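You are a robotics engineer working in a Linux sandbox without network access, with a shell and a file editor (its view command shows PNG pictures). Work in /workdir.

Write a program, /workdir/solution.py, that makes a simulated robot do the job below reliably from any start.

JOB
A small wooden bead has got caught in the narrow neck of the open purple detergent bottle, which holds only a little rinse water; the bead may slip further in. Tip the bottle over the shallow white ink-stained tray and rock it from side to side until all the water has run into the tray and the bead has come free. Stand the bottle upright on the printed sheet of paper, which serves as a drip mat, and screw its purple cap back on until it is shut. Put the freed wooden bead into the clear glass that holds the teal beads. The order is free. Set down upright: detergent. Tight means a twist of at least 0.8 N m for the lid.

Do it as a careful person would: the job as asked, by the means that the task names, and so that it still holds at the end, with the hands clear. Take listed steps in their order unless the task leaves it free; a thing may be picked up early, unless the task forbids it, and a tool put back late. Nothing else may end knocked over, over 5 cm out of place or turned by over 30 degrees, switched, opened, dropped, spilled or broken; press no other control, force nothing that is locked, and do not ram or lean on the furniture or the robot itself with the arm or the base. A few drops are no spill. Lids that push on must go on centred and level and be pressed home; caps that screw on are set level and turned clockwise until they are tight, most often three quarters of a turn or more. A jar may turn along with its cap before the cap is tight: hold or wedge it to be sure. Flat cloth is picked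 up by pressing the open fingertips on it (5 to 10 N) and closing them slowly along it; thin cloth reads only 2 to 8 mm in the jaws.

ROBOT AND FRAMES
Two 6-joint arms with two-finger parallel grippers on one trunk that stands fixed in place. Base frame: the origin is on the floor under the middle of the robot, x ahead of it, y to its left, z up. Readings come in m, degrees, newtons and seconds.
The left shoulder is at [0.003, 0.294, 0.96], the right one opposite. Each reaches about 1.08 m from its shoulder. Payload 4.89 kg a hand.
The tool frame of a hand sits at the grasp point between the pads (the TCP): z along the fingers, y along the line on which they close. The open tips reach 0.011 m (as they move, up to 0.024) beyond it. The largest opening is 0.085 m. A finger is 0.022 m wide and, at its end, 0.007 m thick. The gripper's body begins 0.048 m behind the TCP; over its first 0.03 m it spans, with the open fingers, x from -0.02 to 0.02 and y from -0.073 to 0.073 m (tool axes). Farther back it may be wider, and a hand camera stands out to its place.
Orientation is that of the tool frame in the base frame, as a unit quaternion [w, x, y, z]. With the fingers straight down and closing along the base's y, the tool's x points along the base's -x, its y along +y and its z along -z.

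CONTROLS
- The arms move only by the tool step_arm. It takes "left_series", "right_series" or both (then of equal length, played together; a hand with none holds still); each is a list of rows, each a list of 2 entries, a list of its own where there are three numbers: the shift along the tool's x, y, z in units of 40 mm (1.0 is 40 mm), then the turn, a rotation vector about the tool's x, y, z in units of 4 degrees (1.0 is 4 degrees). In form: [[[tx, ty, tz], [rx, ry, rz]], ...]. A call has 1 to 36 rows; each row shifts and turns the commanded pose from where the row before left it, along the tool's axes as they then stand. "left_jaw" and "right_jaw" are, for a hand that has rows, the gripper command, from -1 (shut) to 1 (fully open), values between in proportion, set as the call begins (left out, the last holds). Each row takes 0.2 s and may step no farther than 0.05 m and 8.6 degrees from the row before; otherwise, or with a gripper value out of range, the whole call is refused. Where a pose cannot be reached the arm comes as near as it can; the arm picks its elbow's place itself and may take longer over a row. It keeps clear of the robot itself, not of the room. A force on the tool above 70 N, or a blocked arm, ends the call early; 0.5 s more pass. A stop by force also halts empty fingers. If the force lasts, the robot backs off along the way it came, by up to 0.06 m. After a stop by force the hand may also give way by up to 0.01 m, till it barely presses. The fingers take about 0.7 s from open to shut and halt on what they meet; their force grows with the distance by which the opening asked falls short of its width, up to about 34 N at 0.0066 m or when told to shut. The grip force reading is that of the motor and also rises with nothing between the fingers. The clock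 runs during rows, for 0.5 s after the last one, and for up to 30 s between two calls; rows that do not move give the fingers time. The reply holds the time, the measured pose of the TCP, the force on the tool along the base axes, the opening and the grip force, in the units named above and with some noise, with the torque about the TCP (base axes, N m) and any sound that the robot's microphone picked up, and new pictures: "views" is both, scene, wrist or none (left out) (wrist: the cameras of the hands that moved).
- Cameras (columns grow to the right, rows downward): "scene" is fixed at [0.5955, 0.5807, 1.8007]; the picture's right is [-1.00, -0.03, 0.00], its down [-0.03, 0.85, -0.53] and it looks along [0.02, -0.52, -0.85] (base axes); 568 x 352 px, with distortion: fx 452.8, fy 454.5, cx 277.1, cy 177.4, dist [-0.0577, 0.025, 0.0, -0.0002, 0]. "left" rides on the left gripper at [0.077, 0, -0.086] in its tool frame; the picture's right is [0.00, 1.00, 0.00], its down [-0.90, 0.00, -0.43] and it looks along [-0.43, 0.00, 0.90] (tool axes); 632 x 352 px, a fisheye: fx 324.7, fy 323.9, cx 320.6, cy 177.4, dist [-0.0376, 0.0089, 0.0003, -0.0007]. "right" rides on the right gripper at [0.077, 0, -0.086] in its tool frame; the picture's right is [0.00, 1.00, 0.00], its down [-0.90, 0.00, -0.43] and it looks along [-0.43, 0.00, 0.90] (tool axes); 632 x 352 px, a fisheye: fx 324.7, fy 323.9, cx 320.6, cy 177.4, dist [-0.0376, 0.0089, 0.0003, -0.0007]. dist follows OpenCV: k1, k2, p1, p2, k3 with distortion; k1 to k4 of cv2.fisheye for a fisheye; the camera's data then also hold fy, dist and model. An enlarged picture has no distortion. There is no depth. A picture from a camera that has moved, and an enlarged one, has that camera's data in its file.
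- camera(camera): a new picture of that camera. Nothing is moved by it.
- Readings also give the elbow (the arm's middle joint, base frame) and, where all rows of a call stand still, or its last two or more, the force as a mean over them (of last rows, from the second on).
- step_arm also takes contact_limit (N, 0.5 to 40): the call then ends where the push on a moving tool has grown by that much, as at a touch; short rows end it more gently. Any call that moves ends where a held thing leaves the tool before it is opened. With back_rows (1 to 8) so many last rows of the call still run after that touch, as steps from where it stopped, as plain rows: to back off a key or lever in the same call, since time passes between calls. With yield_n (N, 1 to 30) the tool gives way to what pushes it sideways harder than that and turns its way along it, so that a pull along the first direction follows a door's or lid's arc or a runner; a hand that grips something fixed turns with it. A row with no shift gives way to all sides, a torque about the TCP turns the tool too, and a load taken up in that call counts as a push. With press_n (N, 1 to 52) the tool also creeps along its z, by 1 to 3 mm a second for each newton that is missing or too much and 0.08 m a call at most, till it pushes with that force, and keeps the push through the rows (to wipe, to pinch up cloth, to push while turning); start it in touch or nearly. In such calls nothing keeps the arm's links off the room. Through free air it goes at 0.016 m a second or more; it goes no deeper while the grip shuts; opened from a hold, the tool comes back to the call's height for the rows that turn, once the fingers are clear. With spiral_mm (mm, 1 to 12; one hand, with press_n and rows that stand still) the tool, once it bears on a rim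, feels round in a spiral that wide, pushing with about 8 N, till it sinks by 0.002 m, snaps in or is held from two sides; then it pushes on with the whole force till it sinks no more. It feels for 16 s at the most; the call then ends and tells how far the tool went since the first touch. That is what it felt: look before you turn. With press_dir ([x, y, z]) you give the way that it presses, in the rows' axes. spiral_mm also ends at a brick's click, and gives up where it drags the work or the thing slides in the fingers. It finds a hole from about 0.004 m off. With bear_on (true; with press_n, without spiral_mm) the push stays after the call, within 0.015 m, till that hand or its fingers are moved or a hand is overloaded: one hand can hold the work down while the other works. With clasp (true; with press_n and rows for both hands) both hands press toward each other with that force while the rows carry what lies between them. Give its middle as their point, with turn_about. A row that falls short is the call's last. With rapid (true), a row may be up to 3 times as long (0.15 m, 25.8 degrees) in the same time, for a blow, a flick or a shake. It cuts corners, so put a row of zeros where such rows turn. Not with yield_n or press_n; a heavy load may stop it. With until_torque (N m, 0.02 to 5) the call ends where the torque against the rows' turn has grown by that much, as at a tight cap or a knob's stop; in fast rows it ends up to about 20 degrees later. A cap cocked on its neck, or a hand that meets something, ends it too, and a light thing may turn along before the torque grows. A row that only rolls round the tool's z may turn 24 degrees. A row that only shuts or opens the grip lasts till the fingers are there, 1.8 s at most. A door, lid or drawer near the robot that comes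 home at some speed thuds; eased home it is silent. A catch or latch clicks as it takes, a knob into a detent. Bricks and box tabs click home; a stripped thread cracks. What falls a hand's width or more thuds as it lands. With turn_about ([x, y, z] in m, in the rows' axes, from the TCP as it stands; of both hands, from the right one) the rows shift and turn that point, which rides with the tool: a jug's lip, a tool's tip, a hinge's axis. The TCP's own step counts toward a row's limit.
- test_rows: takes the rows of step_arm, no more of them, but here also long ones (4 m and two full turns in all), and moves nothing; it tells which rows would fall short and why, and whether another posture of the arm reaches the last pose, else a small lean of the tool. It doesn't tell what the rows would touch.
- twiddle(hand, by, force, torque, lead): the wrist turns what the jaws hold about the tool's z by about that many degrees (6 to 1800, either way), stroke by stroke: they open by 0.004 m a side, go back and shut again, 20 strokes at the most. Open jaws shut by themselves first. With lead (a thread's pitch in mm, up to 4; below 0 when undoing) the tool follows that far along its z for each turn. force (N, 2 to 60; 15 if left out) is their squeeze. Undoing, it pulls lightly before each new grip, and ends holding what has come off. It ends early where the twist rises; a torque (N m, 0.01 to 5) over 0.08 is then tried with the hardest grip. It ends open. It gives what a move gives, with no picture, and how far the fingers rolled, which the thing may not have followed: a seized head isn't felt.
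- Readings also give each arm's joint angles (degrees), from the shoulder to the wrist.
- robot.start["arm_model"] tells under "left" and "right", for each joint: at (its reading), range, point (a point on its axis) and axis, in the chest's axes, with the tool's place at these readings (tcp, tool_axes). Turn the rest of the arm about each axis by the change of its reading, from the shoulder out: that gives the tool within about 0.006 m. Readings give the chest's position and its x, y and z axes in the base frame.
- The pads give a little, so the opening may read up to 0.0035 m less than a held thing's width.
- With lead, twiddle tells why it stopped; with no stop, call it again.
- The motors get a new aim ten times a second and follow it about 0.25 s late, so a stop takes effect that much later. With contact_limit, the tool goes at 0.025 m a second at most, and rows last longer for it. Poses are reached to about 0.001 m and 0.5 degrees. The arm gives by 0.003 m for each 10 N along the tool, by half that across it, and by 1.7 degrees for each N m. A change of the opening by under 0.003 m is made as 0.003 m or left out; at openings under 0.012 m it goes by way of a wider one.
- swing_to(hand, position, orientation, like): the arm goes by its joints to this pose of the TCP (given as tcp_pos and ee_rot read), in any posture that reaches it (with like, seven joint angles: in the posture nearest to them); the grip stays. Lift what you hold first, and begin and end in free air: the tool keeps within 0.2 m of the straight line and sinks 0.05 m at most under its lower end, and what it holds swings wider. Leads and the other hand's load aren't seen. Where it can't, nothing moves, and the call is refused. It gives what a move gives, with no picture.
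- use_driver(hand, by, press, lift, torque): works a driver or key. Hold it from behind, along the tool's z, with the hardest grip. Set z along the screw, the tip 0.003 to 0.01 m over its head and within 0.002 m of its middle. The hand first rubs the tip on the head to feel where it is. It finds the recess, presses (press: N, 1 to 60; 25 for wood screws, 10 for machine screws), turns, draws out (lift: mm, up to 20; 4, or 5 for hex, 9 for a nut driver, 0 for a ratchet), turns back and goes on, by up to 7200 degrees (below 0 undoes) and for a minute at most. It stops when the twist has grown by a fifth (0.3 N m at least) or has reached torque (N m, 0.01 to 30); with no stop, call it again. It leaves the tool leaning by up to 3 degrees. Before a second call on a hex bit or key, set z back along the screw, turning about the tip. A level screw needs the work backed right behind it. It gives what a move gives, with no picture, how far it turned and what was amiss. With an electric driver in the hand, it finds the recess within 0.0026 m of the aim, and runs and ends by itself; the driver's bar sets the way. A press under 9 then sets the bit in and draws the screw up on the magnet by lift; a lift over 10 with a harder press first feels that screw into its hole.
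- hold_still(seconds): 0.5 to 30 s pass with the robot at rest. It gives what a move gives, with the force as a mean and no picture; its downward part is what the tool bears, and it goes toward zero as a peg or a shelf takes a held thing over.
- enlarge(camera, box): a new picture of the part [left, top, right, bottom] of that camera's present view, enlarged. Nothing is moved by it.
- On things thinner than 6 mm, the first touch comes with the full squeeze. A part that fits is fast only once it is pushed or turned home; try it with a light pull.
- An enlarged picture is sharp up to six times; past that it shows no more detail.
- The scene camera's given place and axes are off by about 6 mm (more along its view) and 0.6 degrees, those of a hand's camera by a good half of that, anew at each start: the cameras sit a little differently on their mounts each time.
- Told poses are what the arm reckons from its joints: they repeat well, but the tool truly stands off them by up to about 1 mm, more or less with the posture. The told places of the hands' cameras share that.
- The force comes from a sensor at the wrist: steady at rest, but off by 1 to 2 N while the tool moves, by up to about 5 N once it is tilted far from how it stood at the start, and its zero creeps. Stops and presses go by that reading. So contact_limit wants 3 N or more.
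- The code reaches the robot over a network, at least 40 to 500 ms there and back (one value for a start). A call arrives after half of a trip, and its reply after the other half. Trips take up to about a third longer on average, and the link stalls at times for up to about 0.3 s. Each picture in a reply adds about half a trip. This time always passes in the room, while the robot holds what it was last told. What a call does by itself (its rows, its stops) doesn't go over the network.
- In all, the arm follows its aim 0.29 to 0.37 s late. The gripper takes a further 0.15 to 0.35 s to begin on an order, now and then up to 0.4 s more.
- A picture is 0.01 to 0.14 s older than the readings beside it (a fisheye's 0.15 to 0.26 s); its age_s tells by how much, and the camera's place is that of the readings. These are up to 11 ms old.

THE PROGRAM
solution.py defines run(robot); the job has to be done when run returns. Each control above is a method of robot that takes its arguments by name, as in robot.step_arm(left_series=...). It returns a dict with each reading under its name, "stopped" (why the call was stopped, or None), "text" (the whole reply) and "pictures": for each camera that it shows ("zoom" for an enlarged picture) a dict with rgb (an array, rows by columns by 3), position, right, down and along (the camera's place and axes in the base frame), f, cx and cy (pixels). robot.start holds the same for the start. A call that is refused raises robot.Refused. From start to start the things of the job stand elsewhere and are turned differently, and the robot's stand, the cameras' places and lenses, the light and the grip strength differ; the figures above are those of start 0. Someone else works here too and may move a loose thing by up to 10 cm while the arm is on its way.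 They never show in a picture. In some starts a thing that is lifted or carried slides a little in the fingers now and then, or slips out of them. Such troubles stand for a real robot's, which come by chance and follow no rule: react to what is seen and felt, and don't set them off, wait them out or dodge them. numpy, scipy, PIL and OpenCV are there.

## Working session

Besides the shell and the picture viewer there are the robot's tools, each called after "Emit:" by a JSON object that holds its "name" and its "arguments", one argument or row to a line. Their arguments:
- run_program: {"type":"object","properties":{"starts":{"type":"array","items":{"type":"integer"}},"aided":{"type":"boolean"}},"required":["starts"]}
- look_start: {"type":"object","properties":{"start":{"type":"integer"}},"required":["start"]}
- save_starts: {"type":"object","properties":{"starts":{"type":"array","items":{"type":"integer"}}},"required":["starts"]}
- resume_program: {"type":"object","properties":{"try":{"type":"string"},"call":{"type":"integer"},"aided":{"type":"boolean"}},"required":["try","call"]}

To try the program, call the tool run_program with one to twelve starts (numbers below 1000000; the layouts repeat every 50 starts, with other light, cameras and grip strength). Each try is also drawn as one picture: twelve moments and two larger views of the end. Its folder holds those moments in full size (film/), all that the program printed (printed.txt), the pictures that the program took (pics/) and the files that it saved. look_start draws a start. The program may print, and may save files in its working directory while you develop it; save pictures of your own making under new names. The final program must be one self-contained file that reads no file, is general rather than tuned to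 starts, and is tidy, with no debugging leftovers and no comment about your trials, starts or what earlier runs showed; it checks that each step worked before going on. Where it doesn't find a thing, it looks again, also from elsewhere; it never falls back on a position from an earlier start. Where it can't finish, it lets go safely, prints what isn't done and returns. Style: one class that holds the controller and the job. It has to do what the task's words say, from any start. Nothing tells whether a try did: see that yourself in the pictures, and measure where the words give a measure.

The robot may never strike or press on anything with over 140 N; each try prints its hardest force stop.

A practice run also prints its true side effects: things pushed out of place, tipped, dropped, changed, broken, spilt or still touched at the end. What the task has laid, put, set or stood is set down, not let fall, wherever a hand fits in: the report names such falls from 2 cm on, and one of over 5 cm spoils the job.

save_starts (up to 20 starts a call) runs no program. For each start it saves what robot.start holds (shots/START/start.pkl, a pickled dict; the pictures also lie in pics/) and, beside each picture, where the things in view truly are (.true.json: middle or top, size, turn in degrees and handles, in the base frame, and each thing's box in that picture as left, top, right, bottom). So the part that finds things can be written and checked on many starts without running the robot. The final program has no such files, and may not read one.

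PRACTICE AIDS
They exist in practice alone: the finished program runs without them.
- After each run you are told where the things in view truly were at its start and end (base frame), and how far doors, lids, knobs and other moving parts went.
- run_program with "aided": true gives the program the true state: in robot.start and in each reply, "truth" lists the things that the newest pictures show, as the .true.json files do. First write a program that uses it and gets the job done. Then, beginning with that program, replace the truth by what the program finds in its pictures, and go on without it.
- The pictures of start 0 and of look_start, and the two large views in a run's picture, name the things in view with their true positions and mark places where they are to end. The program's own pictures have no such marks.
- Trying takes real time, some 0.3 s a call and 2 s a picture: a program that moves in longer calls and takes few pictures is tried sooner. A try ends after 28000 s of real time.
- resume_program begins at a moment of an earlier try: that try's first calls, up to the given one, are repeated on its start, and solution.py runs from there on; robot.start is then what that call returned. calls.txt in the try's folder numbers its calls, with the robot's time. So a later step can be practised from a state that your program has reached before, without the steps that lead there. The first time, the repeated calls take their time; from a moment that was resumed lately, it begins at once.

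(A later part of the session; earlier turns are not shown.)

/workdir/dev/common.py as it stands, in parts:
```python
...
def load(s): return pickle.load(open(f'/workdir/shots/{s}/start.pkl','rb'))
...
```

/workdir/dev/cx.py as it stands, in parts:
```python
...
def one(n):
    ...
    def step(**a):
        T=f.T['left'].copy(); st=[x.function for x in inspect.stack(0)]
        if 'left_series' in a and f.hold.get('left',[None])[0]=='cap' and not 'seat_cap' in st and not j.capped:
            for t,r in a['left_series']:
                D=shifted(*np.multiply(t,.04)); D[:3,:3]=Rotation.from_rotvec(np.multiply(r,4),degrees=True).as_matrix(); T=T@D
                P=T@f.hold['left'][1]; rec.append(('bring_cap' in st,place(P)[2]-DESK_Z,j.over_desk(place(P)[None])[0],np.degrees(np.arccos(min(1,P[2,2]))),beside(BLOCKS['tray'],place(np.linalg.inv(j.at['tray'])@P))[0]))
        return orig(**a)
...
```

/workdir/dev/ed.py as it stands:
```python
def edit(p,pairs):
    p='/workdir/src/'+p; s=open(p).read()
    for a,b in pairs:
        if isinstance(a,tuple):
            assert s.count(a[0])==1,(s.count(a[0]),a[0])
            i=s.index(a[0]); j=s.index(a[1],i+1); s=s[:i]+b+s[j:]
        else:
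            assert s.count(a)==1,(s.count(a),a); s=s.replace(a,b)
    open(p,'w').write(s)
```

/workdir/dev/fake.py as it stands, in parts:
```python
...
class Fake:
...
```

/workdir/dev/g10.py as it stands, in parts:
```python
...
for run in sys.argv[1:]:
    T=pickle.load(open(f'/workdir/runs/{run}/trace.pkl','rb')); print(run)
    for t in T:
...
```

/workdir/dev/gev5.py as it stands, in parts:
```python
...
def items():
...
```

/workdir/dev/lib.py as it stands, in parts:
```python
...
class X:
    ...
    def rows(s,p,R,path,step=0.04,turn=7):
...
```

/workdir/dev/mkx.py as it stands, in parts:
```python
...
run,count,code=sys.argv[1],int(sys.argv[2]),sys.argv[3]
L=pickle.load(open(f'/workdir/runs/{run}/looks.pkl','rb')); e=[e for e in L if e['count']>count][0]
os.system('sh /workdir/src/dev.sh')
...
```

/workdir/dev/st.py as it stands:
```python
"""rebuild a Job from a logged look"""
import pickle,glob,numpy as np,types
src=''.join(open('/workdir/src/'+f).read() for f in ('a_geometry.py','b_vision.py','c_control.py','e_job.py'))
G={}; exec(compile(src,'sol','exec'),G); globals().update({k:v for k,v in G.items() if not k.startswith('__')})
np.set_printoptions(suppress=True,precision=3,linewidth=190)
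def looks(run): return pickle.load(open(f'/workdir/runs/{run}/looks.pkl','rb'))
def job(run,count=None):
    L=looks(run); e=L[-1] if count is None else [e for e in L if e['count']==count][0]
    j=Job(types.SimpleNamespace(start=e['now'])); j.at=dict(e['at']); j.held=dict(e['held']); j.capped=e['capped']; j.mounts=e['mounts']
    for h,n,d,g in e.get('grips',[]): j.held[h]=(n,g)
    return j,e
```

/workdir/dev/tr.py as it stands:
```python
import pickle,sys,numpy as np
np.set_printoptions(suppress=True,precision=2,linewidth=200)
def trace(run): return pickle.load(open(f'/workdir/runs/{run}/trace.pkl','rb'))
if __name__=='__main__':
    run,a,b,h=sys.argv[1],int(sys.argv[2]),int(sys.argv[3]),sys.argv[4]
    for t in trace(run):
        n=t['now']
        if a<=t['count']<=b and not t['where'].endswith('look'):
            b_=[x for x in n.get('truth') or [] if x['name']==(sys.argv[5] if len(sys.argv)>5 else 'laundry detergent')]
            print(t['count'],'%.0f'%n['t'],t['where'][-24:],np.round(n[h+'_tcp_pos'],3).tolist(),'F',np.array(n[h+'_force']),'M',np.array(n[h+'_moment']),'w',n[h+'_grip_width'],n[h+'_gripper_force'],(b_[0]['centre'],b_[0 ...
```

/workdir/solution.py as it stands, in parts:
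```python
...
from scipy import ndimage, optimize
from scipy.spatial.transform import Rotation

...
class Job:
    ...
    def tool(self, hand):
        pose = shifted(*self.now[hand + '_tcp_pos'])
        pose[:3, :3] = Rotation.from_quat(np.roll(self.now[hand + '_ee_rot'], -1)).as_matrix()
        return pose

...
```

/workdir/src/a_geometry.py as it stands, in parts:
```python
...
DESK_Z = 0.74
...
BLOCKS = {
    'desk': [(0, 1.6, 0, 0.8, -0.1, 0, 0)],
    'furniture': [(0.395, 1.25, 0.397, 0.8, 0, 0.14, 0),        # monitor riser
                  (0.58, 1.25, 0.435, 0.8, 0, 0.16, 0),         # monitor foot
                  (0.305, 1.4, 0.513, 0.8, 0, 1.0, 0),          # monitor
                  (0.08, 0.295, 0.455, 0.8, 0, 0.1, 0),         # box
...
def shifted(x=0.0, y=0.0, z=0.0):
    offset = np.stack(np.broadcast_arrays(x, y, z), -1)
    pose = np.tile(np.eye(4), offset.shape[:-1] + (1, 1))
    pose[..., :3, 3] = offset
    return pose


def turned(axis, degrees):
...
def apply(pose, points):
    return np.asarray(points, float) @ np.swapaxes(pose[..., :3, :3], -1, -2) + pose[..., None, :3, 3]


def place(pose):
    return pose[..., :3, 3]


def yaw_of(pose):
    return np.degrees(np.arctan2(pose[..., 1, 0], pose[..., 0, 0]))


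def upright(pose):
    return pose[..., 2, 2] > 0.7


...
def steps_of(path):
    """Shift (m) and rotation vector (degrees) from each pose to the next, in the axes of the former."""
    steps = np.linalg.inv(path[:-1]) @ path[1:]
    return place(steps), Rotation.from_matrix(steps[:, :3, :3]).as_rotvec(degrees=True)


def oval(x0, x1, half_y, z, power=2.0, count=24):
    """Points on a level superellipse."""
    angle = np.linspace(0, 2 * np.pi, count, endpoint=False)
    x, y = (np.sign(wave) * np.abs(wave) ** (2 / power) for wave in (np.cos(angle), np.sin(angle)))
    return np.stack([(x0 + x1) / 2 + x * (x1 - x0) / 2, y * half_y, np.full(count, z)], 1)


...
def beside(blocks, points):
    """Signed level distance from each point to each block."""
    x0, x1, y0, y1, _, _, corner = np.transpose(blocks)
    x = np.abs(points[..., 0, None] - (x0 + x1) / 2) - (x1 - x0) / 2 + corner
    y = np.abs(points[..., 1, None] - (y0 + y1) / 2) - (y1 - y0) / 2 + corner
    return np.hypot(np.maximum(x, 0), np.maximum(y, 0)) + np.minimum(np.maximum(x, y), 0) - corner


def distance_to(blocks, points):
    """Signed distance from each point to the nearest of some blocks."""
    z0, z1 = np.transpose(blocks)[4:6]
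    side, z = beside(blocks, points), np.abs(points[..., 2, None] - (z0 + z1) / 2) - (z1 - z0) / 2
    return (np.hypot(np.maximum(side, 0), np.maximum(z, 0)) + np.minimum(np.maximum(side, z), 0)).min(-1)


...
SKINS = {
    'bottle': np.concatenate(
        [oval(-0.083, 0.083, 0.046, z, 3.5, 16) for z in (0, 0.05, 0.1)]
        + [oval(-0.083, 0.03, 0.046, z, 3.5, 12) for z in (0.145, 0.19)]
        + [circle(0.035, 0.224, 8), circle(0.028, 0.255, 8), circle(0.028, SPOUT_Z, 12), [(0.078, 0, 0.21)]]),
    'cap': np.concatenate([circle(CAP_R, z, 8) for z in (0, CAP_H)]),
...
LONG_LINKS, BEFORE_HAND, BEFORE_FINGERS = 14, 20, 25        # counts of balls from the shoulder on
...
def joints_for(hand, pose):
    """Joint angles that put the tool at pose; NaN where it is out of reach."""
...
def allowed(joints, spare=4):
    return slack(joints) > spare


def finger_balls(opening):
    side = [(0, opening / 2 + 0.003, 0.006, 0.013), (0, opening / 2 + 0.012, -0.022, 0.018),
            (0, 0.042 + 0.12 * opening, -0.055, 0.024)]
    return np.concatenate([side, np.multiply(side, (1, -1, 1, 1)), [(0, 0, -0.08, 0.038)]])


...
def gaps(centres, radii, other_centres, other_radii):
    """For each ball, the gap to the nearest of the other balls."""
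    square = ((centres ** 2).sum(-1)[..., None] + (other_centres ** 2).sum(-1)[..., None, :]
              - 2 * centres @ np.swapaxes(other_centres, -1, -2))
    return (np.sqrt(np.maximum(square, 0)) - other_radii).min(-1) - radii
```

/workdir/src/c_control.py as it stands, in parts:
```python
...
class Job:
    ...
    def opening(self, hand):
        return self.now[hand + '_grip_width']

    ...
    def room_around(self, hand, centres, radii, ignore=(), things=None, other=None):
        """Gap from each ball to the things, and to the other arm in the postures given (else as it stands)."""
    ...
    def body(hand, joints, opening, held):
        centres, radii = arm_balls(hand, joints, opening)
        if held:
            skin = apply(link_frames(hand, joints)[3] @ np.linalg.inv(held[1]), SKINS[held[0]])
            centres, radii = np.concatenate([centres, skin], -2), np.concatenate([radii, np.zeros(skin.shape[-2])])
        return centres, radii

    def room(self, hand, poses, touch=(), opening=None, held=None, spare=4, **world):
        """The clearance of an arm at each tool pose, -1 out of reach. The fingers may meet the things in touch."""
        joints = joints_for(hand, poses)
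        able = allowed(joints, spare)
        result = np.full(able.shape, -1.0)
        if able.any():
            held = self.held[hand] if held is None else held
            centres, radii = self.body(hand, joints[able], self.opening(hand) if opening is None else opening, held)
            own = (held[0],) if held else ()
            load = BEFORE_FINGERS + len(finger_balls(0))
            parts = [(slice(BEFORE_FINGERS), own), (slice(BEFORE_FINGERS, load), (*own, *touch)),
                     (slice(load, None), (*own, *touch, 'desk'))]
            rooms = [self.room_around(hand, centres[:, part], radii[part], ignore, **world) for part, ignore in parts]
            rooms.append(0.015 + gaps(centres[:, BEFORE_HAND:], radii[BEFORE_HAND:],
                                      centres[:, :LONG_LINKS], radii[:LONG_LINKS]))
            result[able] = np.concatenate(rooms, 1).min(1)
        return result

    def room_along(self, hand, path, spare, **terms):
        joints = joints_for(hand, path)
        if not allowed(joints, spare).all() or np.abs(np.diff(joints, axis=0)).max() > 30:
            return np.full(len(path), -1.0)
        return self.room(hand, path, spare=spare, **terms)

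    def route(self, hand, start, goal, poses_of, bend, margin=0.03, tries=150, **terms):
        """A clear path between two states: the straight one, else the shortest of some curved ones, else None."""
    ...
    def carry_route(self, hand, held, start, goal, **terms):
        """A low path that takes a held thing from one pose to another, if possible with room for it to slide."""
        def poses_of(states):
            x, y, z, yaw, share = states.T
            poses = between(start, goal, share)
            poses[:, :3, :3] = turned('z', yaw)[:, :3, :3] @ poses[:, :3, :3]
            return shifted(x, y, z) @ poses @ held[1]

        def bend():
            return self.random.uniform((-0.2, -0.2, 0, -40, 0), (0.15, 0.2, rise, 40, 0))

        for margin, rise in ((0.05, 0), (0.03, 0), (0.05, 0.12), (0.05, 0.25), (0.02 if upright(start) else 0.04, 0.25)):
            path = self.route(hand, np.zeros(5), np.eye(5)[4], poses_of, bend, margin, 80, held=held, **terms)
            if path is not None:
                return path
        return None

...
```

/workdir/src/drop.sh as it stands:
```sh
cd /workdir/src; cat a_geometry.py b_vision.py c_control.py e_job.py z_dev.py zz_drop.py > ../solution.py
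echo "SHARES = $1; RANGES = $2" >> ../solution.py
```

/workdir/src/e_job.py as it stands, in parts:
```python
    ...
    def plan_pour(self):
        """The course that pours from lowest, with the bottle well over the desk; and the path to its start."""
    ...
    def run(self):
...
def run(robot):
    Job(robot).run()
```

Emit:
{"name": "run_program", "arguments": {
  "starts": [154,155,156,157,158,159,160,161,162,163,164,165],
  "aided": true
}}

```text
start 154: the program ran to its end; ended at 572 s after 219 calls; force stops 0; side effects: none; picture: runs/050_start154/film.png
truly, at the start (base frame, m): laundry detergent middle [0.902, 0.035, 0.881], turned 152.0 degrees; mixing tray middle [0.648, 0.086, 0.748], turned 61.0 degrees; paper sheet middle [1.047, -0.247, 0.74], its own corners [[0.87, -0.258, 0.74], [1.012, -0.421, 0.74], [1.223, -0.237, 0.74], [1.081, -0.074, 0.74]], 100% lying open; wooden bead middle [0.91, 0.03, 0.99], turned 62.0 degrees; bead jar middle [0.689, 0.337, 0.786], turned -57.0 degrees
truly, at the end (base frame, m): laundry detergent middle [1.026, -0.273, 0.882], turned -131.0 degrees; mixing tray middle [0.645, 0.085, 0.748], turned 61.0 degrees; paper sheet middle [1.048, -0.245, 0.74], its own corners [[0.873, -0.26, 0.74], [1.018, -0.419, 0.74], [1.224, -0.231, 0.74], [1.079, -0.072, 0.74]], 100% lying open; wooden bead middle [0.693, 0.322, 0.767], turned -110.0 degrees; bead jar middle [0.69, 0.338, 0.786], turned -57.0 degrees; cassette tape middle [0.332, 0.573, 0.765], turned -33.0 degrees
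Trouble in emptying the bottle into the tray: the right arm was stopped (the held thing left the tool).

start 155: the program ran to its end; ended at 529 s after 208 calls; force stops 0; side effects: none; picture: runs/050_start155/film.png
truly, at the start (base frame, m): laundry detergent middle [0.849, 0.108, 0.881], turned -162.0 degrees; mixing tray middle [0.58, 0.132, 0.748], turned 100.0 degrees; paper sheet middle [1.011, -0.212, 0.74], its own corners [[0.835, -0.222, 0.74], [0.977, -0.385, 0.74], [1.187, -0.202, 0.74], [1.046, -0.039, 0.74]], 100% lying open; wooden bead middle [0.859, 0.111, 0.99], turned 108.0 degrees; bead jar middle [0.585, 0.4, 0.786], turned -40.0 degrees
truly, at the end (base frame, m): laundry detergent middle [1.01, -0.215, 0.882], turned -140.0 degrees; mixing tray middle [0.58, 0.131, 0.748], turned 100.0 degrees; paper sheet middle [1.012, -0.212, 0.74], its own corners [[0.836, -0.223, 0.74], [0.979, -0.385, 0.74], [1.188, -0.201, 0.74], [1.046, -0.039, 0.74]], 100% lying open; wooden bead middle [0.588, 0.396, 0.766], turned 73.0 degrees; bead jar middle [0.585, 0.4, 0.786], turned -40.0 degrees
Trouble in emptying the bottle into the tray: the bottle has slid in the fingers.
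Trouble in screwing the cap on: the left arm was stopped (the held thing left the tool).

start 156: the program ran to its end; ended at 519 s after 194 calls; force stops 0; side effects: spilled 27 ml or g; something was spilt; picture: runs/050_start156/film.png
truly, at the start (base frame, m): laundry detergent middle [0.805, 0.001, 0.881], turned 143.0 degrees; mixing tray middle [0.692, 0.151, 0.748], turned 129.0 degrees; paper sheet middle [1.011, -0.212, 0.74], its own corners [[0.835, -0.222, 0.74], [0.977, -0.385, 0.74], [1.187, -0.202, 0.74], [1.046, -0.039, 0.74]], 100% lying open; wooden bead middle [0.813, -0.005, 0.99], turned 53.0 degrees; bead jar middle [0.617, 0.402, 0.786], turned 8.0 degrees
truly, at the end (base frame, m): laundry detergent middle [1.001, -0.216, 0.882], turned -140.0 degrees; mixing tray middle [0.692, 0.151, 0.748], turned 129.0 degrees; paper sheet middle [1.012, -0.211, 0.74], its own corners [[0.836, -0.22, 0.74], [0.977, -0.384, 0.74], [1.188, -0.202, 0.74], [1.047, -0.038, 0.74]], 100% lying open; wooden bead middle [0.619, 0.393, 0.766], turned -116.0 degrees; bead jar middle [0.617, 0.402, 0.786], turned 8.0 degrees
Trouble in emptying the bottle into the tray: the bottle has slid in the fingers.

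start 157: the program ran to its end; ended at 394 s after 154 calls; force stops 0; side effects: inky palette was pushed out of place; picture: runs/050_start157/film.png
truly, at the start (base frame, m): laundry detergent middle [0.882, -0.009, 0.881], turned 45.0 degrees; mixing tray middle [0.754, 0.378, 0.748], turned -8.0 degrees; paper sheet middle [1.047, -0.177, 0.74], its own corners [[0.87, -0.187, 0.74], [1.012, -0.35, 0.74], [1.223, -0.167, 0.74], [1.081, -0.004, 0.74]], 100% lying open; wooden bead middle [0.875, -0.016, 0.99], turned -45.0 degrees; bead jar middle [0.549, 0.309, 0.786], turned -26.0 degrees
truly, at the end (base frame, m): laundry detergent middle [0.698, 0.265, 0.881], turned -128.0 degrees; mixing tray middle [0.737, 0.494, 0.748], turned -42.0 degrees; paper sheet middle [1.047, -0.177, 0.74], its own corners [[0.87, -0.187, 0.74], [1.012, -0.35, 0.74], [1.223, -0.167, 0.74], [1.081, -0.004, 0.74]], 100% lying open; wooden bead middle [0.694, 0.262, 0.99], turned 129.0 degrees; bead jar middle [0.549, 0.309, 0.786], turned -26.0 degrees
Trouble in emptying the bottle into the tray: the tray has been moved.
Trouble in emptying the bottle into the tray: no room to tip the bottle over the tray.
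Trouble in emptying the bottle into the tray: no room to tip the bottle over the tray.
Trouble in emptying the bottle into the tray: no room to tip the bottle over the tray.
Trouble in emptying the bottle into the tray: no room to tip the bottle over the tray.
Not done: emptying the bottle into the tray; screwing the cap on; standing the bottle on the paper; putting the bead into the glass; taking the hands away.

start 158: the program ran to its end; ended at 473 s after 159 calls; force stops 0; side effects: none; picture: runs/050_start158/film.png
truly, at the start (base frame, m): laundry detergent middle [0.912, -0.071, 0.881], turned -121.0 degrees; mixing tray middle [0.839, 0.285, 0.748], turned 66.0 degrees; paper sheet middle [1.082, -0.212, 0.74], its own corners [[0.906, -0.222, 0.74], [1.047, -0.385, 0.74], [1.258, -0.202, 0.74], [1.116, -0.039, 0.74]], 100% lying open; wooden bead middle [0.917, -0.062, 0.99], turned 149.0 degrees; bead jar middle [0.559, 0.243, 0.786], turned -116.0 degrees
truly, at the end (base frame, m): laundry detergent middle [1.08, -0.219, 0.882], turned -149.0 degrees; mixing tray middle [0.839, 0.285, 0.748], turned 66.0 degrees; paper sheet middle [1.084, -0.211, 0.74], its own corners [[0.908, -0.222, 0.74], [1.05, -0.384, 0.74], [1.26, -0.201, 0.74], [1.118, -0.038, 0.74]], 100% lying open; wooden bead middle [0.549, 0.244, 0.766], turned 4.0 degrees; bead jar middle [0.559, 0.243, 0.786], turned -116.0 degrees
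Trouble in putting the bead into the glass: the left arm was stopped (the held thing left the tool).

start 159: the program ran to its end; ended at 545 s after 196 calls; force stops 0; side effects: spilled 7 ml or g; something was spilt; picture: runs/050_start159/film.png
truly, at the start (base frame, m): laundry detergent middle [0.853, 0.083, 0.881], turned 172.0 degrees; mixing tray middle [0.669, 0.355, 0.748], turned -160.0 degrees; paper sheet middle [1.011, -0.212, 0.74], its own corners [[0.835, -0.222, 0.74], [0.977, -0.385, 0.74], [1.187, -0.202, 0.74], [1.046, -0.039, 0.74]], 100% lying open; wooden bead middle [0.863, 0.081, 0.99], turned 82.0 degrees; bead jar middle [0.443, 0.376, 0.786], turned 28.0 degrees
truly, at the end (base frame, m): laundry detergent middle [1.011, -0.214, 0.882], turned -139.0 degrees; mixing tray middle [0.669, 0.354, 0.748], turned -160.0 degrees; paper sheet middle [1.014, -0.211, 0.74], its own corners [[0.837, -0.222, 0.74], [0.98, -0.384, 0.74], [1.19, -0.2, 0.74], [1.047, -0.038, 0.74]], 100% lying open; wooden bead middle [0.435, 0.366, 0.766], turned 57.0 degrees; bead jar middle [0.443, 0.376, 0.786], turned 28.0 degrees
Trouble in emptying the bottle into the tray: the bottle has slid in the fingers.

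start 160: the program ran to its end; ended at 590 s after 207 calls; force stops 0; side effects: none; picture: runs/050_start160/film.png
truly, at the start (base frame, m): laundry detergent middle [0.883, -0.096, 0.881], turned -108.0 degrees; mixing tray middle [0.728, 0.126, 0.748], turned 132.0 degrees; paper sheet middle [1.082, -0.212, 0.74], its own corners [[0.906, -0.222, 0.74], [1.048, -0.385, 0.74], [1.258, -0.202, 0.74], [1.116, -0.039, 0.74]], 100% lying open; wooden bead middle [0.886, -0.086, 0.99], turned 162.0 degrees; bead jar middle [0.561, 0.242, 0.786], turned -96.0 degrees
truly, at the end (base frame, m): laundry detergent middle [1.116, -0.124, 0.882], turned -171.0 degrees; mixing tray middle [0.728, 0.126, 0.748], turned 132.0 degrees; paper sheet middle [1.093, -0.203, 0.74], its own corners [[0.917, -0.217, 0.74], [1.061, -0.377, 0.74], [1.269, -0.19, 0.74], [1.124, -0.03, 0.74]], 100% lying open; wooden bead middle [0.558, 0.238, 0.766], turned 18.0 degrees; bead jar middle [0.561, 0.242, 0.786], turned -96.0 degrees
Trouble in standing the bottle on the paper: the right arm was stopped (the held thing left the tool).

start 161: the program ran to its end; ended at 648 s after 219 calls; force stops 0; side effects: none; picture: runs/050_start161/film.png
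truly, at the start (base frame, m): laundry detergent middle [0.906, 0.036, 0.881], turned 121.0 degrees; mixing tray middle [0.523, 0.19, 0.748], turned 116.0 degrees; paper sheet middle [1.011, -0.212, 0.74], its own corners [[0.835, -0.222, 0.74], [0.977, -0.385, 0.74], [1.187, -0.202, 0.74], [1.046, -0.039, 0.74]], 100% lying open; wooden bead middle [0.911, 0.027, 0.99], turned 31.0 degrees; bead jar middle [0.491, 0.386, 0.786], turned 20.0 degrees
truly, at the end (base frame, m): laundry detergent middle [1.01, -0.213, 0.882], turned -140.0 degrees; mixing tray middle [0.497, 0.179, 0.748], turned 107.0 degrees; paper sheet middle [1.013, -0.211, 0.74], its own corners [[0.837, -0.222, 0.74], [0.979, -0.384, 0.74], [1.189, -0.201, 0.74], [1.047, -0.038, 0.74]], 100% lying open; wooden bead middle [0.483, 0.387, 0.767], turned 172.0 degrees; bead jar middle [0.491, 0.386, 0.786], turned 20.0 degrees
Trouble in emptying the bottle into the tray: the right arm was stopped (the held thing left the tool).

start 162: the program ran to its end; ended at 430 s after 171 calls; force stops 0; side effects: none; picture: runs/050_start162/film.png
truly, at the start (base frame, m): laundry detergent middle [0.859, 0.04, 0.881], turned 74.0 degrees; mixing tray middle [0.643, 0.416, 0.748], turned 137.0 degrees; paper sheet middle [1.011, -0.212, 0.74], its own corners [[0.835, -0.222, 0.74], [0.977, -0.385, 0.74], [1.187, -0.202, 0.74], [1.046, -0.039, 0.74]], 100% lying open; wooden bead middle [0.856, 0.031, 0.99], turned -16.0 degrees; bead jar middle [0.485, 0.376, 0.786], turned -127.0 degrees
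truly, at the end (base frame, m): laundry detergent middle [1.011, -0.214, 0.882], turned -139.0 degrees; mixing tray middle [0.643, 0.416, 0.748], turned 137.0 degrees; paper sheet middle [1.013, -0.211, 0.74], its own corners [[0.837, -0.222, 0.74], [0.978, -0.384, 0.74], [1.189, -0.201, 0.74], [1.047, -0.038, 0.74]], 100% lying open; wooden bead middle [0.492, 0.379, 0.767], turned -177.0 degrees; bead jar middle [0.485, 0.376, 0.786], turned -127.0 degrees
Trouble in screwing the cap on: the left arm was stopped (the held thing left the tool).

start 163: the program ran to its end; ended at 564 s after 182 calls; force stops 0; side effects: none; picture: runs/050_start163/film.png
truly, at the start (base frame, m): laundry detergent middle [0.984, 0.079, 0.881], turned 33.0 degrees; mixing tray middle [0.824, 0.166, 0.748], turned -143.0 degrees; paper sheet middle [1.082, -0.212, 0.74], its own corners [[0.906, -0.222, 0.74], [1.047, -0.385, 0.74], [1.258, -0.202, 0.74], [1.116, -0.039, 0.74]], 100% lying open; wooden bead middle [0.976, 0.074, 0.99], turned -57.0 degrees; bead jar middle [0.741, 0.349, 0.786], turned -53.0 degrees
truly, at the end (base frame, m): laundry detergent middle [1.079, -0.23, 0.882], turned -140.0 degrees; mixing tray middle [0.824, 0.166, 0.748], turned -143.0 degrees; paper sheet middle [1.09, -0.21, 0.74], its own corners [[0.915, -0.231, 0.74], [1.067, -0.385, 0.74], [1.265, -0.189, 0.74], [1.113, -0.035, 0.74]], 100% lying open; wooden bead middle [0.793, 0.445, 0.749], turned 137.0 degrees; bead jar middle [0.741, 0.349, 0.786], turned -53.0 degrees
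Trouble in putting the bead into the glass: the left arm was stopped (the held thing left the tool).
Trouble in putting the bead into the glass: the left arm has no clear way.
Trouble in putting the bead into the glass: the left arm has no clear way.
Trouble in putting the bead into the glass: the left arm has no clear way.
Trouble in putting the bead into the glass: the left arm has no clear way.
Not done: putting the bead into the glass; taking the hands away.

start 164: the program ran to its end; ended at 386 s after 155 calls; force stops 0; side effects: none; picture: runs/050_start164/film.png
truly, at the start (base frame, m): laundry detergent middle [0.834, 0.071, 0.881], turned 153.0 degrees; mixing tray middle [0.447, 0.257, 0.748], turned 24.0 degrees; paper sheet middle [1.011, -0.212, 0.74], its own corners [[0.835, -0.222, 0.74], [0.977, -0.385, 0.74], [1.187, -0.202, 0.74], [1.046, -0.039, 0.74]], 100% lying open; wooden bead middle [0.843, 0.066, 0.99], turned 63.0 degrees; bead jar middle [0.591, 0.335, 0.786], turned 126.0 degrees
truly, at the end (base frame, m): laundry detergent middle [0.998, -0.227, 0.882], turned -138.0 degrees; mixing tray middle [0.447, 0.257, 0.748], turned 24.0 degrees; paper sheet middle [1.011, -0.212, 0.74], its own corners [[0.835, -0.223, 0.74], [0.977, -0.386, 0.74], [1.187, -0.202, 0.74], [1.045, -0.039, 0.74]], 100% lying open; wooden bead middle [0.59, 0.341, 0.767], turned 113.0 degrees; bead jar middle [0.591, 0.335, 0.786], turned 126.0 degrees

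start 165: the program ran to its end; ended at 401 s after 152 calls; force stops 0; side effects: none; picture: runs/050_start165/film.png
truly, at the start (base frame, m): laundry detergent middle [0.829, -0.116, 0.881], turned 49.0 degrees; mixing tray middle [0.673, 0.222, 0.748], turned 174.0 degrees; paper sheet middle [1.011, -0.212, 0.74], its own corners [[0.835, -0.222, 0.74], [0.977, -0.385, 0.74], [1.187, -0.202, 0.74], [1.046, -0.039, 0.74]], 100% lying open; wooden bead middle [0.822, -0.123, 0.99], turned -41.0 degrees; bead jar middle [0.44, 0.189, 0.786], turned 49.0 degrees
truly, at the end (base frame, m): laundry detergent middle [1.01, -0.208, 0.882], turned -138.0 degrees; mixing tray middle [0.673, 0.222, 0.748], turned 174.0 degrees; paper sheet middle [1.013, -0.211, 0.74], its own corners [[0.837, -0.222, 0.74], [0.979, -0.384, 0.74], [1.189, -0.2, 0.74], [1.047, -0.038, 0.74]], 100% lying open; wooden bead middle [0.434, 0.189, 0.767], turned 27.0 degrees; bead jar middle [0.44, 0.189, 0.786], turned 49.0 degrees
```

```bash
cd /workdir; grep -H "INJECT" runs/050_*/dev.txt | cut -c10-140; for s in 156 157 159 160; do echo == $s; grep -v "MISS bead\|clear_hands$" runs/050_start$s/dev.txt | cut -c1-130 | head -14; done; cat /tmp/s1.txt /tmp/s2.txt | grep -c " ok "; cat /tmp/s1.txt /tmp/s2.txt | grep -v " ok " | cut -c1-230
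```

```text
start154/dev.txt:[61 155s] INJECT bottle lowest 33 up -0.81 edge 157 emptied False capped False
start155/dev.txt:[102 270s] INJECT cap lowest 320 up 1.0 edge 244 emptied True capped False
start156/dev.txt:[48 126s] INJECT bottle lowest 17 up -0.11 edge 155 emptied False capped False
start156/dev.txt:[50 131s] INJECT held on
start158/dev.txt:[127 393s] INJECT bead lowest 122 up 1.0 edge 157 emptied True capped True
start159/dev.txt:[49 131s] INJECT bottle lowest 23 up -0.2 edge 230 emptied False capped False
start159/dev.txt:[51 136s] INJECT held on
start160/dev.txt:[123 362s] INJECT bottle lowest 80 up 1.0 edge 158 emptied True capped True
start161/dev.txt:[57 157s] INJECT bottle lowest 32 up -0.93 edge 116 emptied False capped False
start162/dev.txt:[86 228s] INJECT cap lowest 219 up 1.0 edge 200 emptied True capped False
start163/dev.txt:[146 464s] INJECT bead lowest 133 up 1.0 edge 256 emptied True capped True
start165/dev.txt:[17 48s] INJECT bottle lowest 20 up 1.0 edge 109 emptied False capped False
start165/dev.txt:[19 52s] INJECT held on
== 156
[39 109s] MOVED bottle right [-10.   0.  -2.] tilt 7 empty_bottle/pour
[48 126s] INJECT bottle lowest 17 up -0.11 edge 155 emptied False capped False
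[49 128s] MOVED bottle right [ 0. 28.  3.] tilt 89 empty_bottle/pour/tip
[50 131s] MOVED bottle right [-1. -8.  3.] tilt 102 empty_bottle/pour/tip
[50 131s] INJECT held on
[54 140s] GRIP right bottle  [-2. -8.  8.]
[55 147s] MOVED bottle right [-2. -5.  1.] tilt 57 empty_bottle/pour/tip
[107 286s] MOVED bottle right [ 5.  8. -1.] tilt 82 empty_bottle/pour/tip
[118 320s] OFF bead [-6. -0.  1.] 0 0.89
[132 361s] MOVED cap left [-0.  0. -7.] tilt 0 cap_bottle/bring_cap/go_to_any
[152 404s] tight True -98 1.01 0.2421 spirals 0
[163 445s] MOVED bottle right [-5.  0. -1.] tilt 4 and_on_paper/carry_to_paper/carry_to_any
[183 491s] pinch True [-34.  -1.] over 3.6 w 0.0179 pitch 90
== 157
[39 106s] MOVED bottle right [-28.   5. -22.] tilt 9 empty_bottle/pour
[39 106s] MOVED tray None [-17. 116.   0.] tilt 0 empty_bottle/pour
[41 106s] GRIP right bottle  [ 5. 11. -1.]
[42 114s] MOVED bottle right [-6. -1. -4.] tilt 72 empty_bottle/pour/tip
[44 114s] has_moved tray [-12. 106.   0.]
[46 120s] GRIP right bottle  [4. 8. 1.]
[49 136s] GRIP right bottle  [5. 8. 2.]
[142 365s] MOVED bottle right [-21.   3. -16.] tilt 0 empty_bottle/lift_bottle
== 159
[49 131s] INJECT bottle lowest 23 up -0.2 edge 230 emptied False capped False
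[50 133s] MOVED bottle right [  2. -35.   1.] tilt 89 empty_bottle/pour/tip
[51 136s] MOVED bottle right [-3.  9.  3.] tilt 107 empty_bottle/pour/tip
[51 136s] INJECT held on
[56 154s] MOVED bottle right [-7. 11.  2.] tilt 57 empty_bottle/pour/tip
[148 421s] TEXT cap_bottle/seat_cap ['stopped in row 10 (left hand): it sank and bears again, or is held from two sides; the comma
[155 435s] tight True -98 1.03 0.2464 spirals 1
[185 517s] pinch True [-38.  23.] over 3.7 w 0.018 pitch 90
== 160
[111 318s] tight True -100 1.07 0.2469 spirals 1
[123 362s] INJECT bottle lowest 80 up 1.0 edge 158 emptied True capped True
[124 364s] MOVED bottle right [-76. -18. -14.] tilt 11 and_on_paper/carry_to_paper/carry_to_any
[124 364s] MOVED paper None [6. 4. 0.] tilt None and_on_paper/carry_to_paper/carry_to_any
[125 366s] MOVED bottle right [0. 6. 6.] tilt 11 and_on_paper/carry_to_paper/carry_to_any
[145 423s] GRIP right bottle  [ 8. -2. -1.]
[152 445s] OFF tray [ 15. -14.   0.] 0 0.38
[163 469s] MISS paper 0.26
[165 478s] OFF paper [77. 88.  0.] 0 0.56
[167 488s] MISS paper 0.5
[169 492s] MISS paper 0.4
[171 496s] OFF paper [74. 91.  0.] 0 0.56
[173 503s] OFF paper [70. 95.  0.] 0 0.61
[180 524s] MOVED paper None [5. 5. 0.] tilt None stand_on_paper/set_down/touch_down
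157
29 BAD tray 11 ['Not done: emptying the bottle into the tray; screwing the cap on; standing the bottle on the paper; putting the bead into the glass; taking the hands away.', 'Trouble in emptying the bottle into the tray: no room 
43 BAD glass 54 ['Not done: screwing the cap on; standing the bottle on the paper; putting the bead into the glass; taking the hands away.', 'Trouble in screwing the cap on: could not pick up the cap.']
88 BAD cap 36 ['Not done: putting the bead into the glass; taking the hands away.', 'Trouble in putting the bead into the glass: could not pick up the bead.']
```

```bash
cd /workdir/dev; python3 tr.py 050_start157 33 42 right | cut -c1-200; python3 - <<'E'
from st import *
print([e['count'] for e in looks('050_start157')][:14])
j,e=job('050_start157',38)
course,path=j.plan_pour(); print(course)
B=path@np.linalg.inv(j.held['right'][1])
for b in B[::4]:
    sk=apply(b,SKINS['bottle']); 
    print(place(b), round(yaw_of(b)), 'low %.3f'%(sk[:,2].min()-DESK_Z),'tray %.3f'%distance_to(BLOCKS['tray'],apply(np.linalg.inv(j.at['tray']),sk)).min(),'side %.3f'%beside(BLOCKS['tray'],apply(np.linalg.inv(j.at['tray']),sk)).min())
print(place(j.at['tray']),place(j.at['glass']),place(np.linalg.inv(j.at['desk'])@j.at['tray']))
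E
```

```text
34 89 empty_bottle/lift_bottle [0.804, 0.08, 0.917] F [-0.6  1.6 -0.9] M [-0.1   0.2  -0.33] w 0.0241 37.0 ([0.869, 0.098, 0.901], 0)
36 98 ttle/pour/view/go_to_any [0.804, 0.08, 0.917] F [-0.5  1.3 -1. ] M [-0.1   0.17 -0.29] w 0.0241 36.6 ([0.869, 0.098, 0.901], 0)
39 106 empty_bottle/pour [0.568, 0.442, 0.932] F [-0.6 -0.8  3.1] M [-0.13 -0.07 -0.22] w 0.0296 24.9 ([0.6, 0.471, 0.89], 9)
42 114 empty_bottle/pour/tip [0.617, 0.413, 0.916] F [ 0.   0.4 -1.4] M [-0.3  -0.07 -0.16] w 0.0293 24.5 ([0.606, 0.466, 0.888], 72)
[4, 6, 8, 12, 24, 28, 33, 35, 38, 41, 44, 46, 49, 58]
(array([0.752, 0.379]), np.int64(70), np.int64(-1), np.int64(12))
[0.874 0.1   0.763] -164 low 0.021 tray 0.189 side 0.189
[0.852 0.117 0.773] -165 low 0.031 tray 0.167 side 0.166
[0.834 0.13  0.783] -163 low 0.041 tray 0.152 side 0.147
[0.82  0.142 0.793] -159 low 0.051 tray 0.136 side 0.131
[0.806 0.154 0.803] -154 low 0.062 tray 0.122 side 0.111
[0.793 0.167 0.813] -147 low 0.072 tray 0.108 side 0.088
[0.778 0.184 0.823] -140 low 0.082 tray 0.094 side 0.065
[0.759 0.206 0.833] -133 low 0.092 tray 0.087 side 0.039
[0.736 0.236 0.843] -126 low 0.102 tray 0.088 side 0.011
[0.707 0.274 0.853] -120 low 0.112 tray 0.097 side -0.024
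[0.67  0.324 0.863] -115 low 0.122 tray 0.107 side -0.049
[0.624 0.385 0.873] -111 low 0.132 tray 0.117 side 0.003
[0.752 0.379 0.74 ] [0.547 0.309 0.74 ] [0.286 0.355 0.   ]
```

View /workdir/runs/050_start157/film.png

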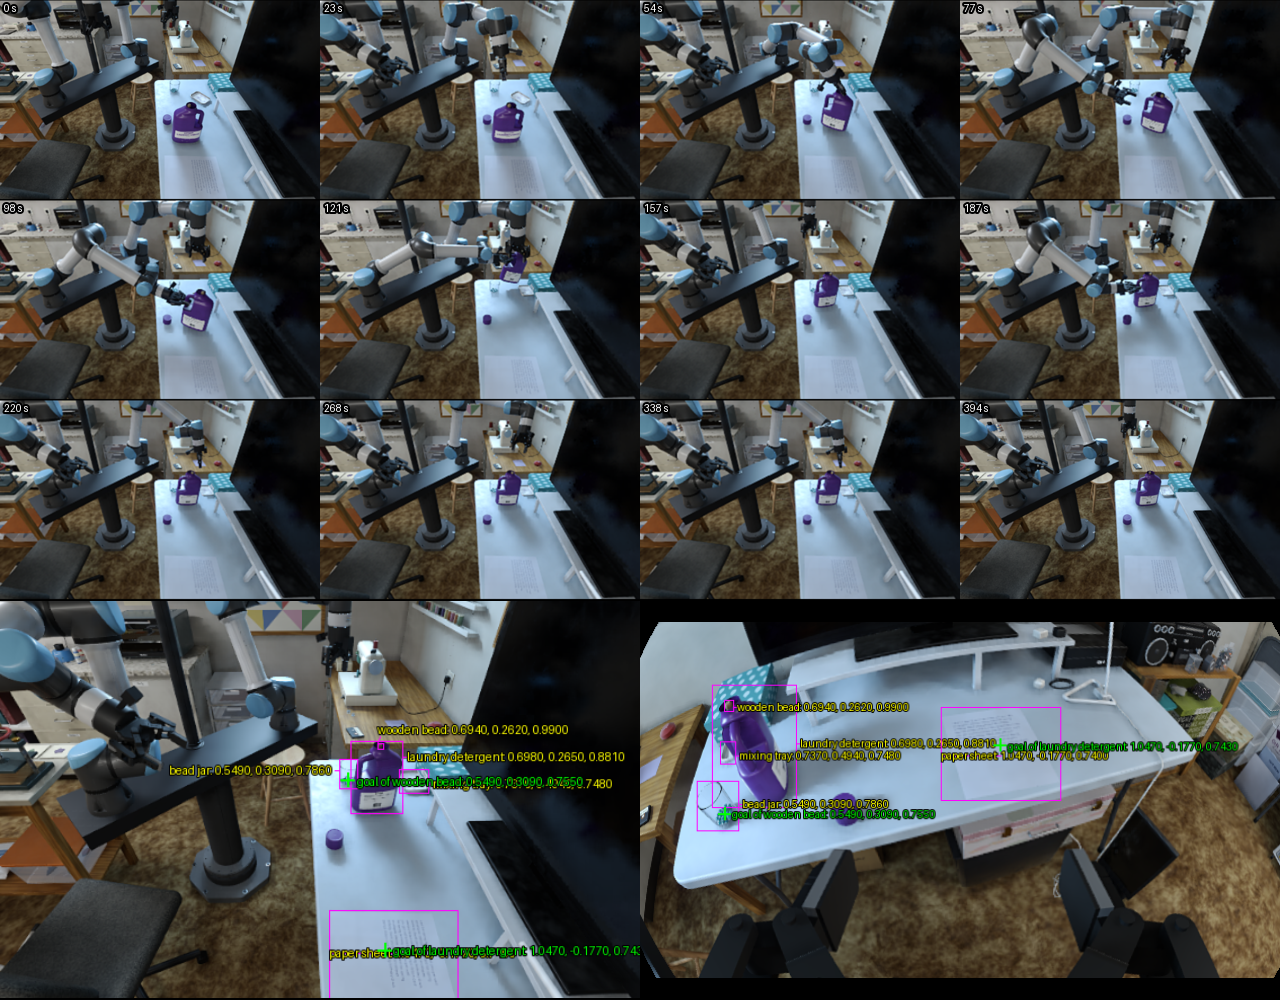

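```bash
cd /workdir/dev; cat > sagx.py <<'E'
"""how much of the bottle's carry paths would touch a thing if the bottle had sagged"""
from fake import *
dense=np.concatenate([oval(-.083,.083,.046,z,3.5,40) for z in (0,.02,.05)]+[oval(-.05,.05,.025,0,3.5,16)])
class C(Sim):
    def follow(s,hand,path,pace=1.0,**o):
        h=s.held[hand]
        if h and h[0]=='bottle' and len(path)==48:
            B=path@np.linalg.inv(h[1]); step=np.r_[0,np.linalg.norm(steps_of(B)[0],axis=1)]
            low=place(B)[:,2]-DESK_Z; row=[round(step.sum(),2),round(float((step*(low>.06)).sum()),2),round(float(low.max()),2)]
            for pitch,drop in ((9,.025),(22,.035)):
                S=B@(shifted(.07,0,.157-drop)@turned('y',-pitch)@shifted(-.07,0,-.157) if hand=='right' else shifted(z=-drop))
                P=apply(S,dense); P[...,2]+=np.maximum(DESK_Z-P[...,2].min(1),0)[:,None]
                hit=np.min([distance_to(BLOCKS[k],apply(np.linalg.inv(s.at[k]),P)).min(1) for k in ('tray','glass','cap') if k in s.at],0)<0.002
                row.append(round(float((step*hit).sum()),2))
            import inspect
            s.rows.append(([f.function for f in inspect.stack(0) if f.function in('transfer','pour','stand_bottle','carry_to_paper')][0],row))
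        return super().follow(hand,path,pace,**o)
out=[]
for n in range(int(sys.argv[1]),int(sys.argv[2])):
    j=C(Fake(n%40,np.random.default_rng(n) if n>=40 else None)); j.rows=[]; j.random=np.random.default_rng(n); j.move_bead=lambda:None; buf=io.StringIO(); t=time.time()
    with contextlib.redirect_stdout(buf): j.run()
    out.append((n,buf.getvalue(),j.rows,time.time()-t))
import pickle; pickle.dump(out,open(f'/tmp/sag{sys.argv[1]}.pkl','wb'))
E
cat > sagx.sh <<'E'
export OMP_NUM_THREADS=1 OPENBLAS_NUM_THREADS=1
python3 sagx.py 0 20 & python3 sagx.py 20 40; wait
python3 - <<'P'
import pickle,numpy as np
R=pickle.load(open('/tmp/sag0.pkl','rb'))+pickle.load(open('/tmp/sag20.pkl','rb'))
for n,t,_,_ in R:
    if t: print(n,t[:200])
print('cpu %.1f'%np.mean([r[3] for r in R]))
for k in ('transfer','pour','stand_bottle','carry_to_paper'):
    A=np.array([[n]+r for n,_,rows,_ in R for w,r in rows if w==k])
    print(k,len(A),'length %.2f high %.2f'%(A[:,1].sum(),A[:,2].sum()),'max>.1:',(A[:,3]>.1).sum(),'hit small %.2f big %.2f'%(A[:,4].sum(),A[:,5].sum()),A[A[:,4]>0,0].astype(int).tolist(),A[A[:,5]>0,0].astype(int).tolist())
P
E
time sh sagx.sh
```

```text
cpu 11.0
transfer 32 length 3.80 high 0.91 max>.1: 1 hit small 0.00 big 0.00 [] []
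pour 40 length 14.64 high 7.31 max>.1: 10 hit small 0.65 big 1.64 [7, 8, 13, 15, 18, 30, 31, 37] [2, 3, 5, 7, 8, 10, 13, 15, 16, 18, 20, 26, 30, 31, 36, 37, 38]
stand_bottle 40 length 8.03 high 3.49 max>.1: 5 hit small 0.59 big 1.57 [10, 13, 16, 18, 21, 31, 37] [7, 10, 13, 15, 16, 18, 26, 31, 37, 38]
carry_to_paper 40 length 22.70 high 22.70 max>.1: 0 hit small 0.00 big 2.51 [] [0, 2, 3, 4, 6, 8, 10, 13, 15, 20, 24, 30, 32, 34, 38]
real	3m51.636s
user	6m44.425s
sys	0m25.481s
```

```bash
cd /workdir/dev; cat > replay.py <<'E'
"""replay a logged run up to a call with that run's own solution.py"""
import pickle,sys,numpy as np,types
from common import load
def replay(run,upto,source=None):
    G={}; exec(compile(open(source or f'/workdir/runs/{run}/solution.py').read(),'sol','exec'),G)
    T=pickle.load(open(f'/workdir/runs/{run}/trace.pkl','rb')); L=pickle.load(open(f'/workdir/runs/{run}/looks.pkl','rb'))
    shots={}
    for e in L:
        for i,(h,p) in enumerate(e['shots'].items()): shots[e['count']-len(e['shots'])+1+i]={h:p}
    class Stop(BaseException): pass
    class R:
        class Refused(Exception): pass
        n=0; start=load(int(run.split('start')[1])%50); calls=[]
        def __getattr__(s,name):
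            def f(**a):
                s.n+=1; s.calls.append((name,a,j.tool('left'),j.tool('right')))
                if s.n>=upto: raise Stop
                return dict(T[s.n-1]['now'],pictures=shots.get(s.n,{}))
            return f
    r=R(); j=G['Job'](r)
    try: j.run()
    except Stop: pass
    return j,r.calls,G
def path_of(call,G):
    name,a,l,r=call; h='left' if 'left_series' in a else 'right'; P=[l if h=='left' else r]
    for t,w in a[h+'_series']:
        D=G['shifted'](*np.multiply(t,.04)); D[:3,:3]=G['Rotation'].from_rotvec(np.multiply(w,4),degrees=True).as_matrix(); P.append(P[-1]@D)
    return np.array(P)
E
export OMP_NUM_THREADS=1 OPENBLAS_NUM_THREADS=1; python3 - <<'E'
from replay import *
j,calls,G=replay('050_start157',39); globals().update({k:v for k,v in G.items() if k[0]!='_' and k!='G'}); np.set_printoptions(suppress=True,precision=3)
B=path_of(calls[-1],G)@np.linalg.inv(j.held['right'][1])
for b in B[::2]:
    sk=apply(b,SKINS['bottle']); 
    print(place(b), round(yaw_of(b)), 'low %.3f'%(sk[:,2].min()-DESK_Z),'tray %.3f'%distance_to(BLOCKS['tray'],apply(np.linalg.inv(j.at['tray']),sk)).min(),'side %.3f'%beside(BLOCKS['tray'],apply(np.linalg.inv(j.at['tray']),sk)).min())
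E
```

```text
[0.874 0.1   0.763] -164 low 0.021 tray 0.189 side 0.189
[0.872 0.103 0.763] -164 low 0.022 tray 0.185 side 0.184
[0.864 0.115 0.765] -163 low 0.023 tray 0.171 side 0.171
[0.852 0.134 0.768] -161 low 0.026 tray 0.150 side 0.149
[0.836 0.158 0.77 ] -159 low 0.029 tray 0.124 side 0.120
[0.817 0.186 0.773] -156 low 0.032 tray 0.089 side 0.087
[0.796 0.218 0.776] -154 low 0.034 tray 0.052 side 0.048
[0.773 0.251 0.778] -151 low 0.037 tray 0.024 side 0.005
[0.749 0.287 0.779] -148 low 0.038 tray 0.023 side -0.031
[0.725 0.322 0.779] -145 low 0.039 tray 0.023 side -0.046
[0.702 0.357 0.779] -143 low 0.039 tray 0.024 side -0.045
[0.681 0.39  0.779] -140 low 0.038 tray 0.023 side -0.043
[0.661 0.421 0.778] -137 low 0.038 tray 0.022 side -0.025
[0.644 0.448 0.778] -135 low 0.037 tray 0.024 side 0.002
[0.63  0.47  0.777] -133 low 0.037 tray 0.036 side 0.028
[0.62  0.486 0.777] -131 low 0.037 tray 0.050 side 0.045
[0.615 0.494 0.777] -130 low 0.037 tray 0.058 side 0.054
[0.615 0.495 0.777] -130 low 0.037 tray 0.059 side 0.056
```

```bash
cd /workdir/dev; python3 - <<'E'
from ed import edit
edit('c_control.py',[
(("    def room(self, hand, poses","    def room_along"),'''    def room(self, hand, poses, touch=(), opening=None, held=None, spare=4, sag=0.0, **world):
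        """The clearance of an arm at each tool pose, -1 out of reach.

        The fingers may meet the things in touch, and what they hold is taken to hang lower by sag.
        """
        joints = joints_for(hand, poses)
        able = allowed(joints, spare)
        result = np.full(able.shape, -1.0)
        if able.any():
            held = self.held[hand] if held is None else held
            centres, radii = self.body(hand, joints[able], self.opening(hand) if opening is None else opening, held)
            rooms = [0.015 + gaps(centres[:, BEFORE_HAND:], radii[BEFORE_HAND:], centres[:, :LONG_LINKS], radii[:LONG_LINKS])]
            own, load = held[:1] if held else (), BEFORE_FINGERS + len(finger_balls(0))
            centres[:, load:, 2] = np.maximum(centres[:, load:, 2] - sag, DESK_Z)
            for part, ignore in ((slice(BEFORE_FINGERS), own), (slice(BEFORE_FINGERS, load), (*own, *touch)),
                                 (slice(load, None), (*own, *touch, 'desk'))):
                rooms.append(self.room_around(hand, centres[:, part], radii[part], ignore, **world))
            result[able] = np.concatenate(rooms, 1).min(1)
        return result

'''),
(("        for margin, rise in ((0.05, 0)","            if path is not None:"),'''        for margin, sag, rise in ((0.04, 0.06, 0), (0.03, 0.06, 0.15), (0.02, 0.06, 0.3), (0.02, 0.035, 0.3), (0.02, 0, 0.3)):
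            margin = margin if upright(start) else 0.04
            path = self.route(hand, np.zeros(5), np.eye(5)[4], poses_of, bend, margin, 80, held=held, sag=sag, **terms)
'''),
])
E
time sh sagx.sh
```

```text
cpu 10.4
transfer 32 length 3.78 high 1.17 max>.1: 3 hit small 0.00 big 0.00 [] []
pour 40 length 14.83 high 9.76 max>.1: 23 hit small 0.00 big 0.57 [] [0, 7, 8, 10, 13, 18, 31, 37, 38]
stand_bottle 40 length 8.69 high 5.56 max>.1: 13 hit small 0.00 big 0.46 [] [7, 10, 13, 16, 18, 26, 31, 38]
carry_to_paper 40 length 23.08 high 23.08 max>.1: 15 hit small 0.00 big 0.04 [] [3, 30]
real	3m32.817s
user	6m23.349s
sys	0m24.063s
```

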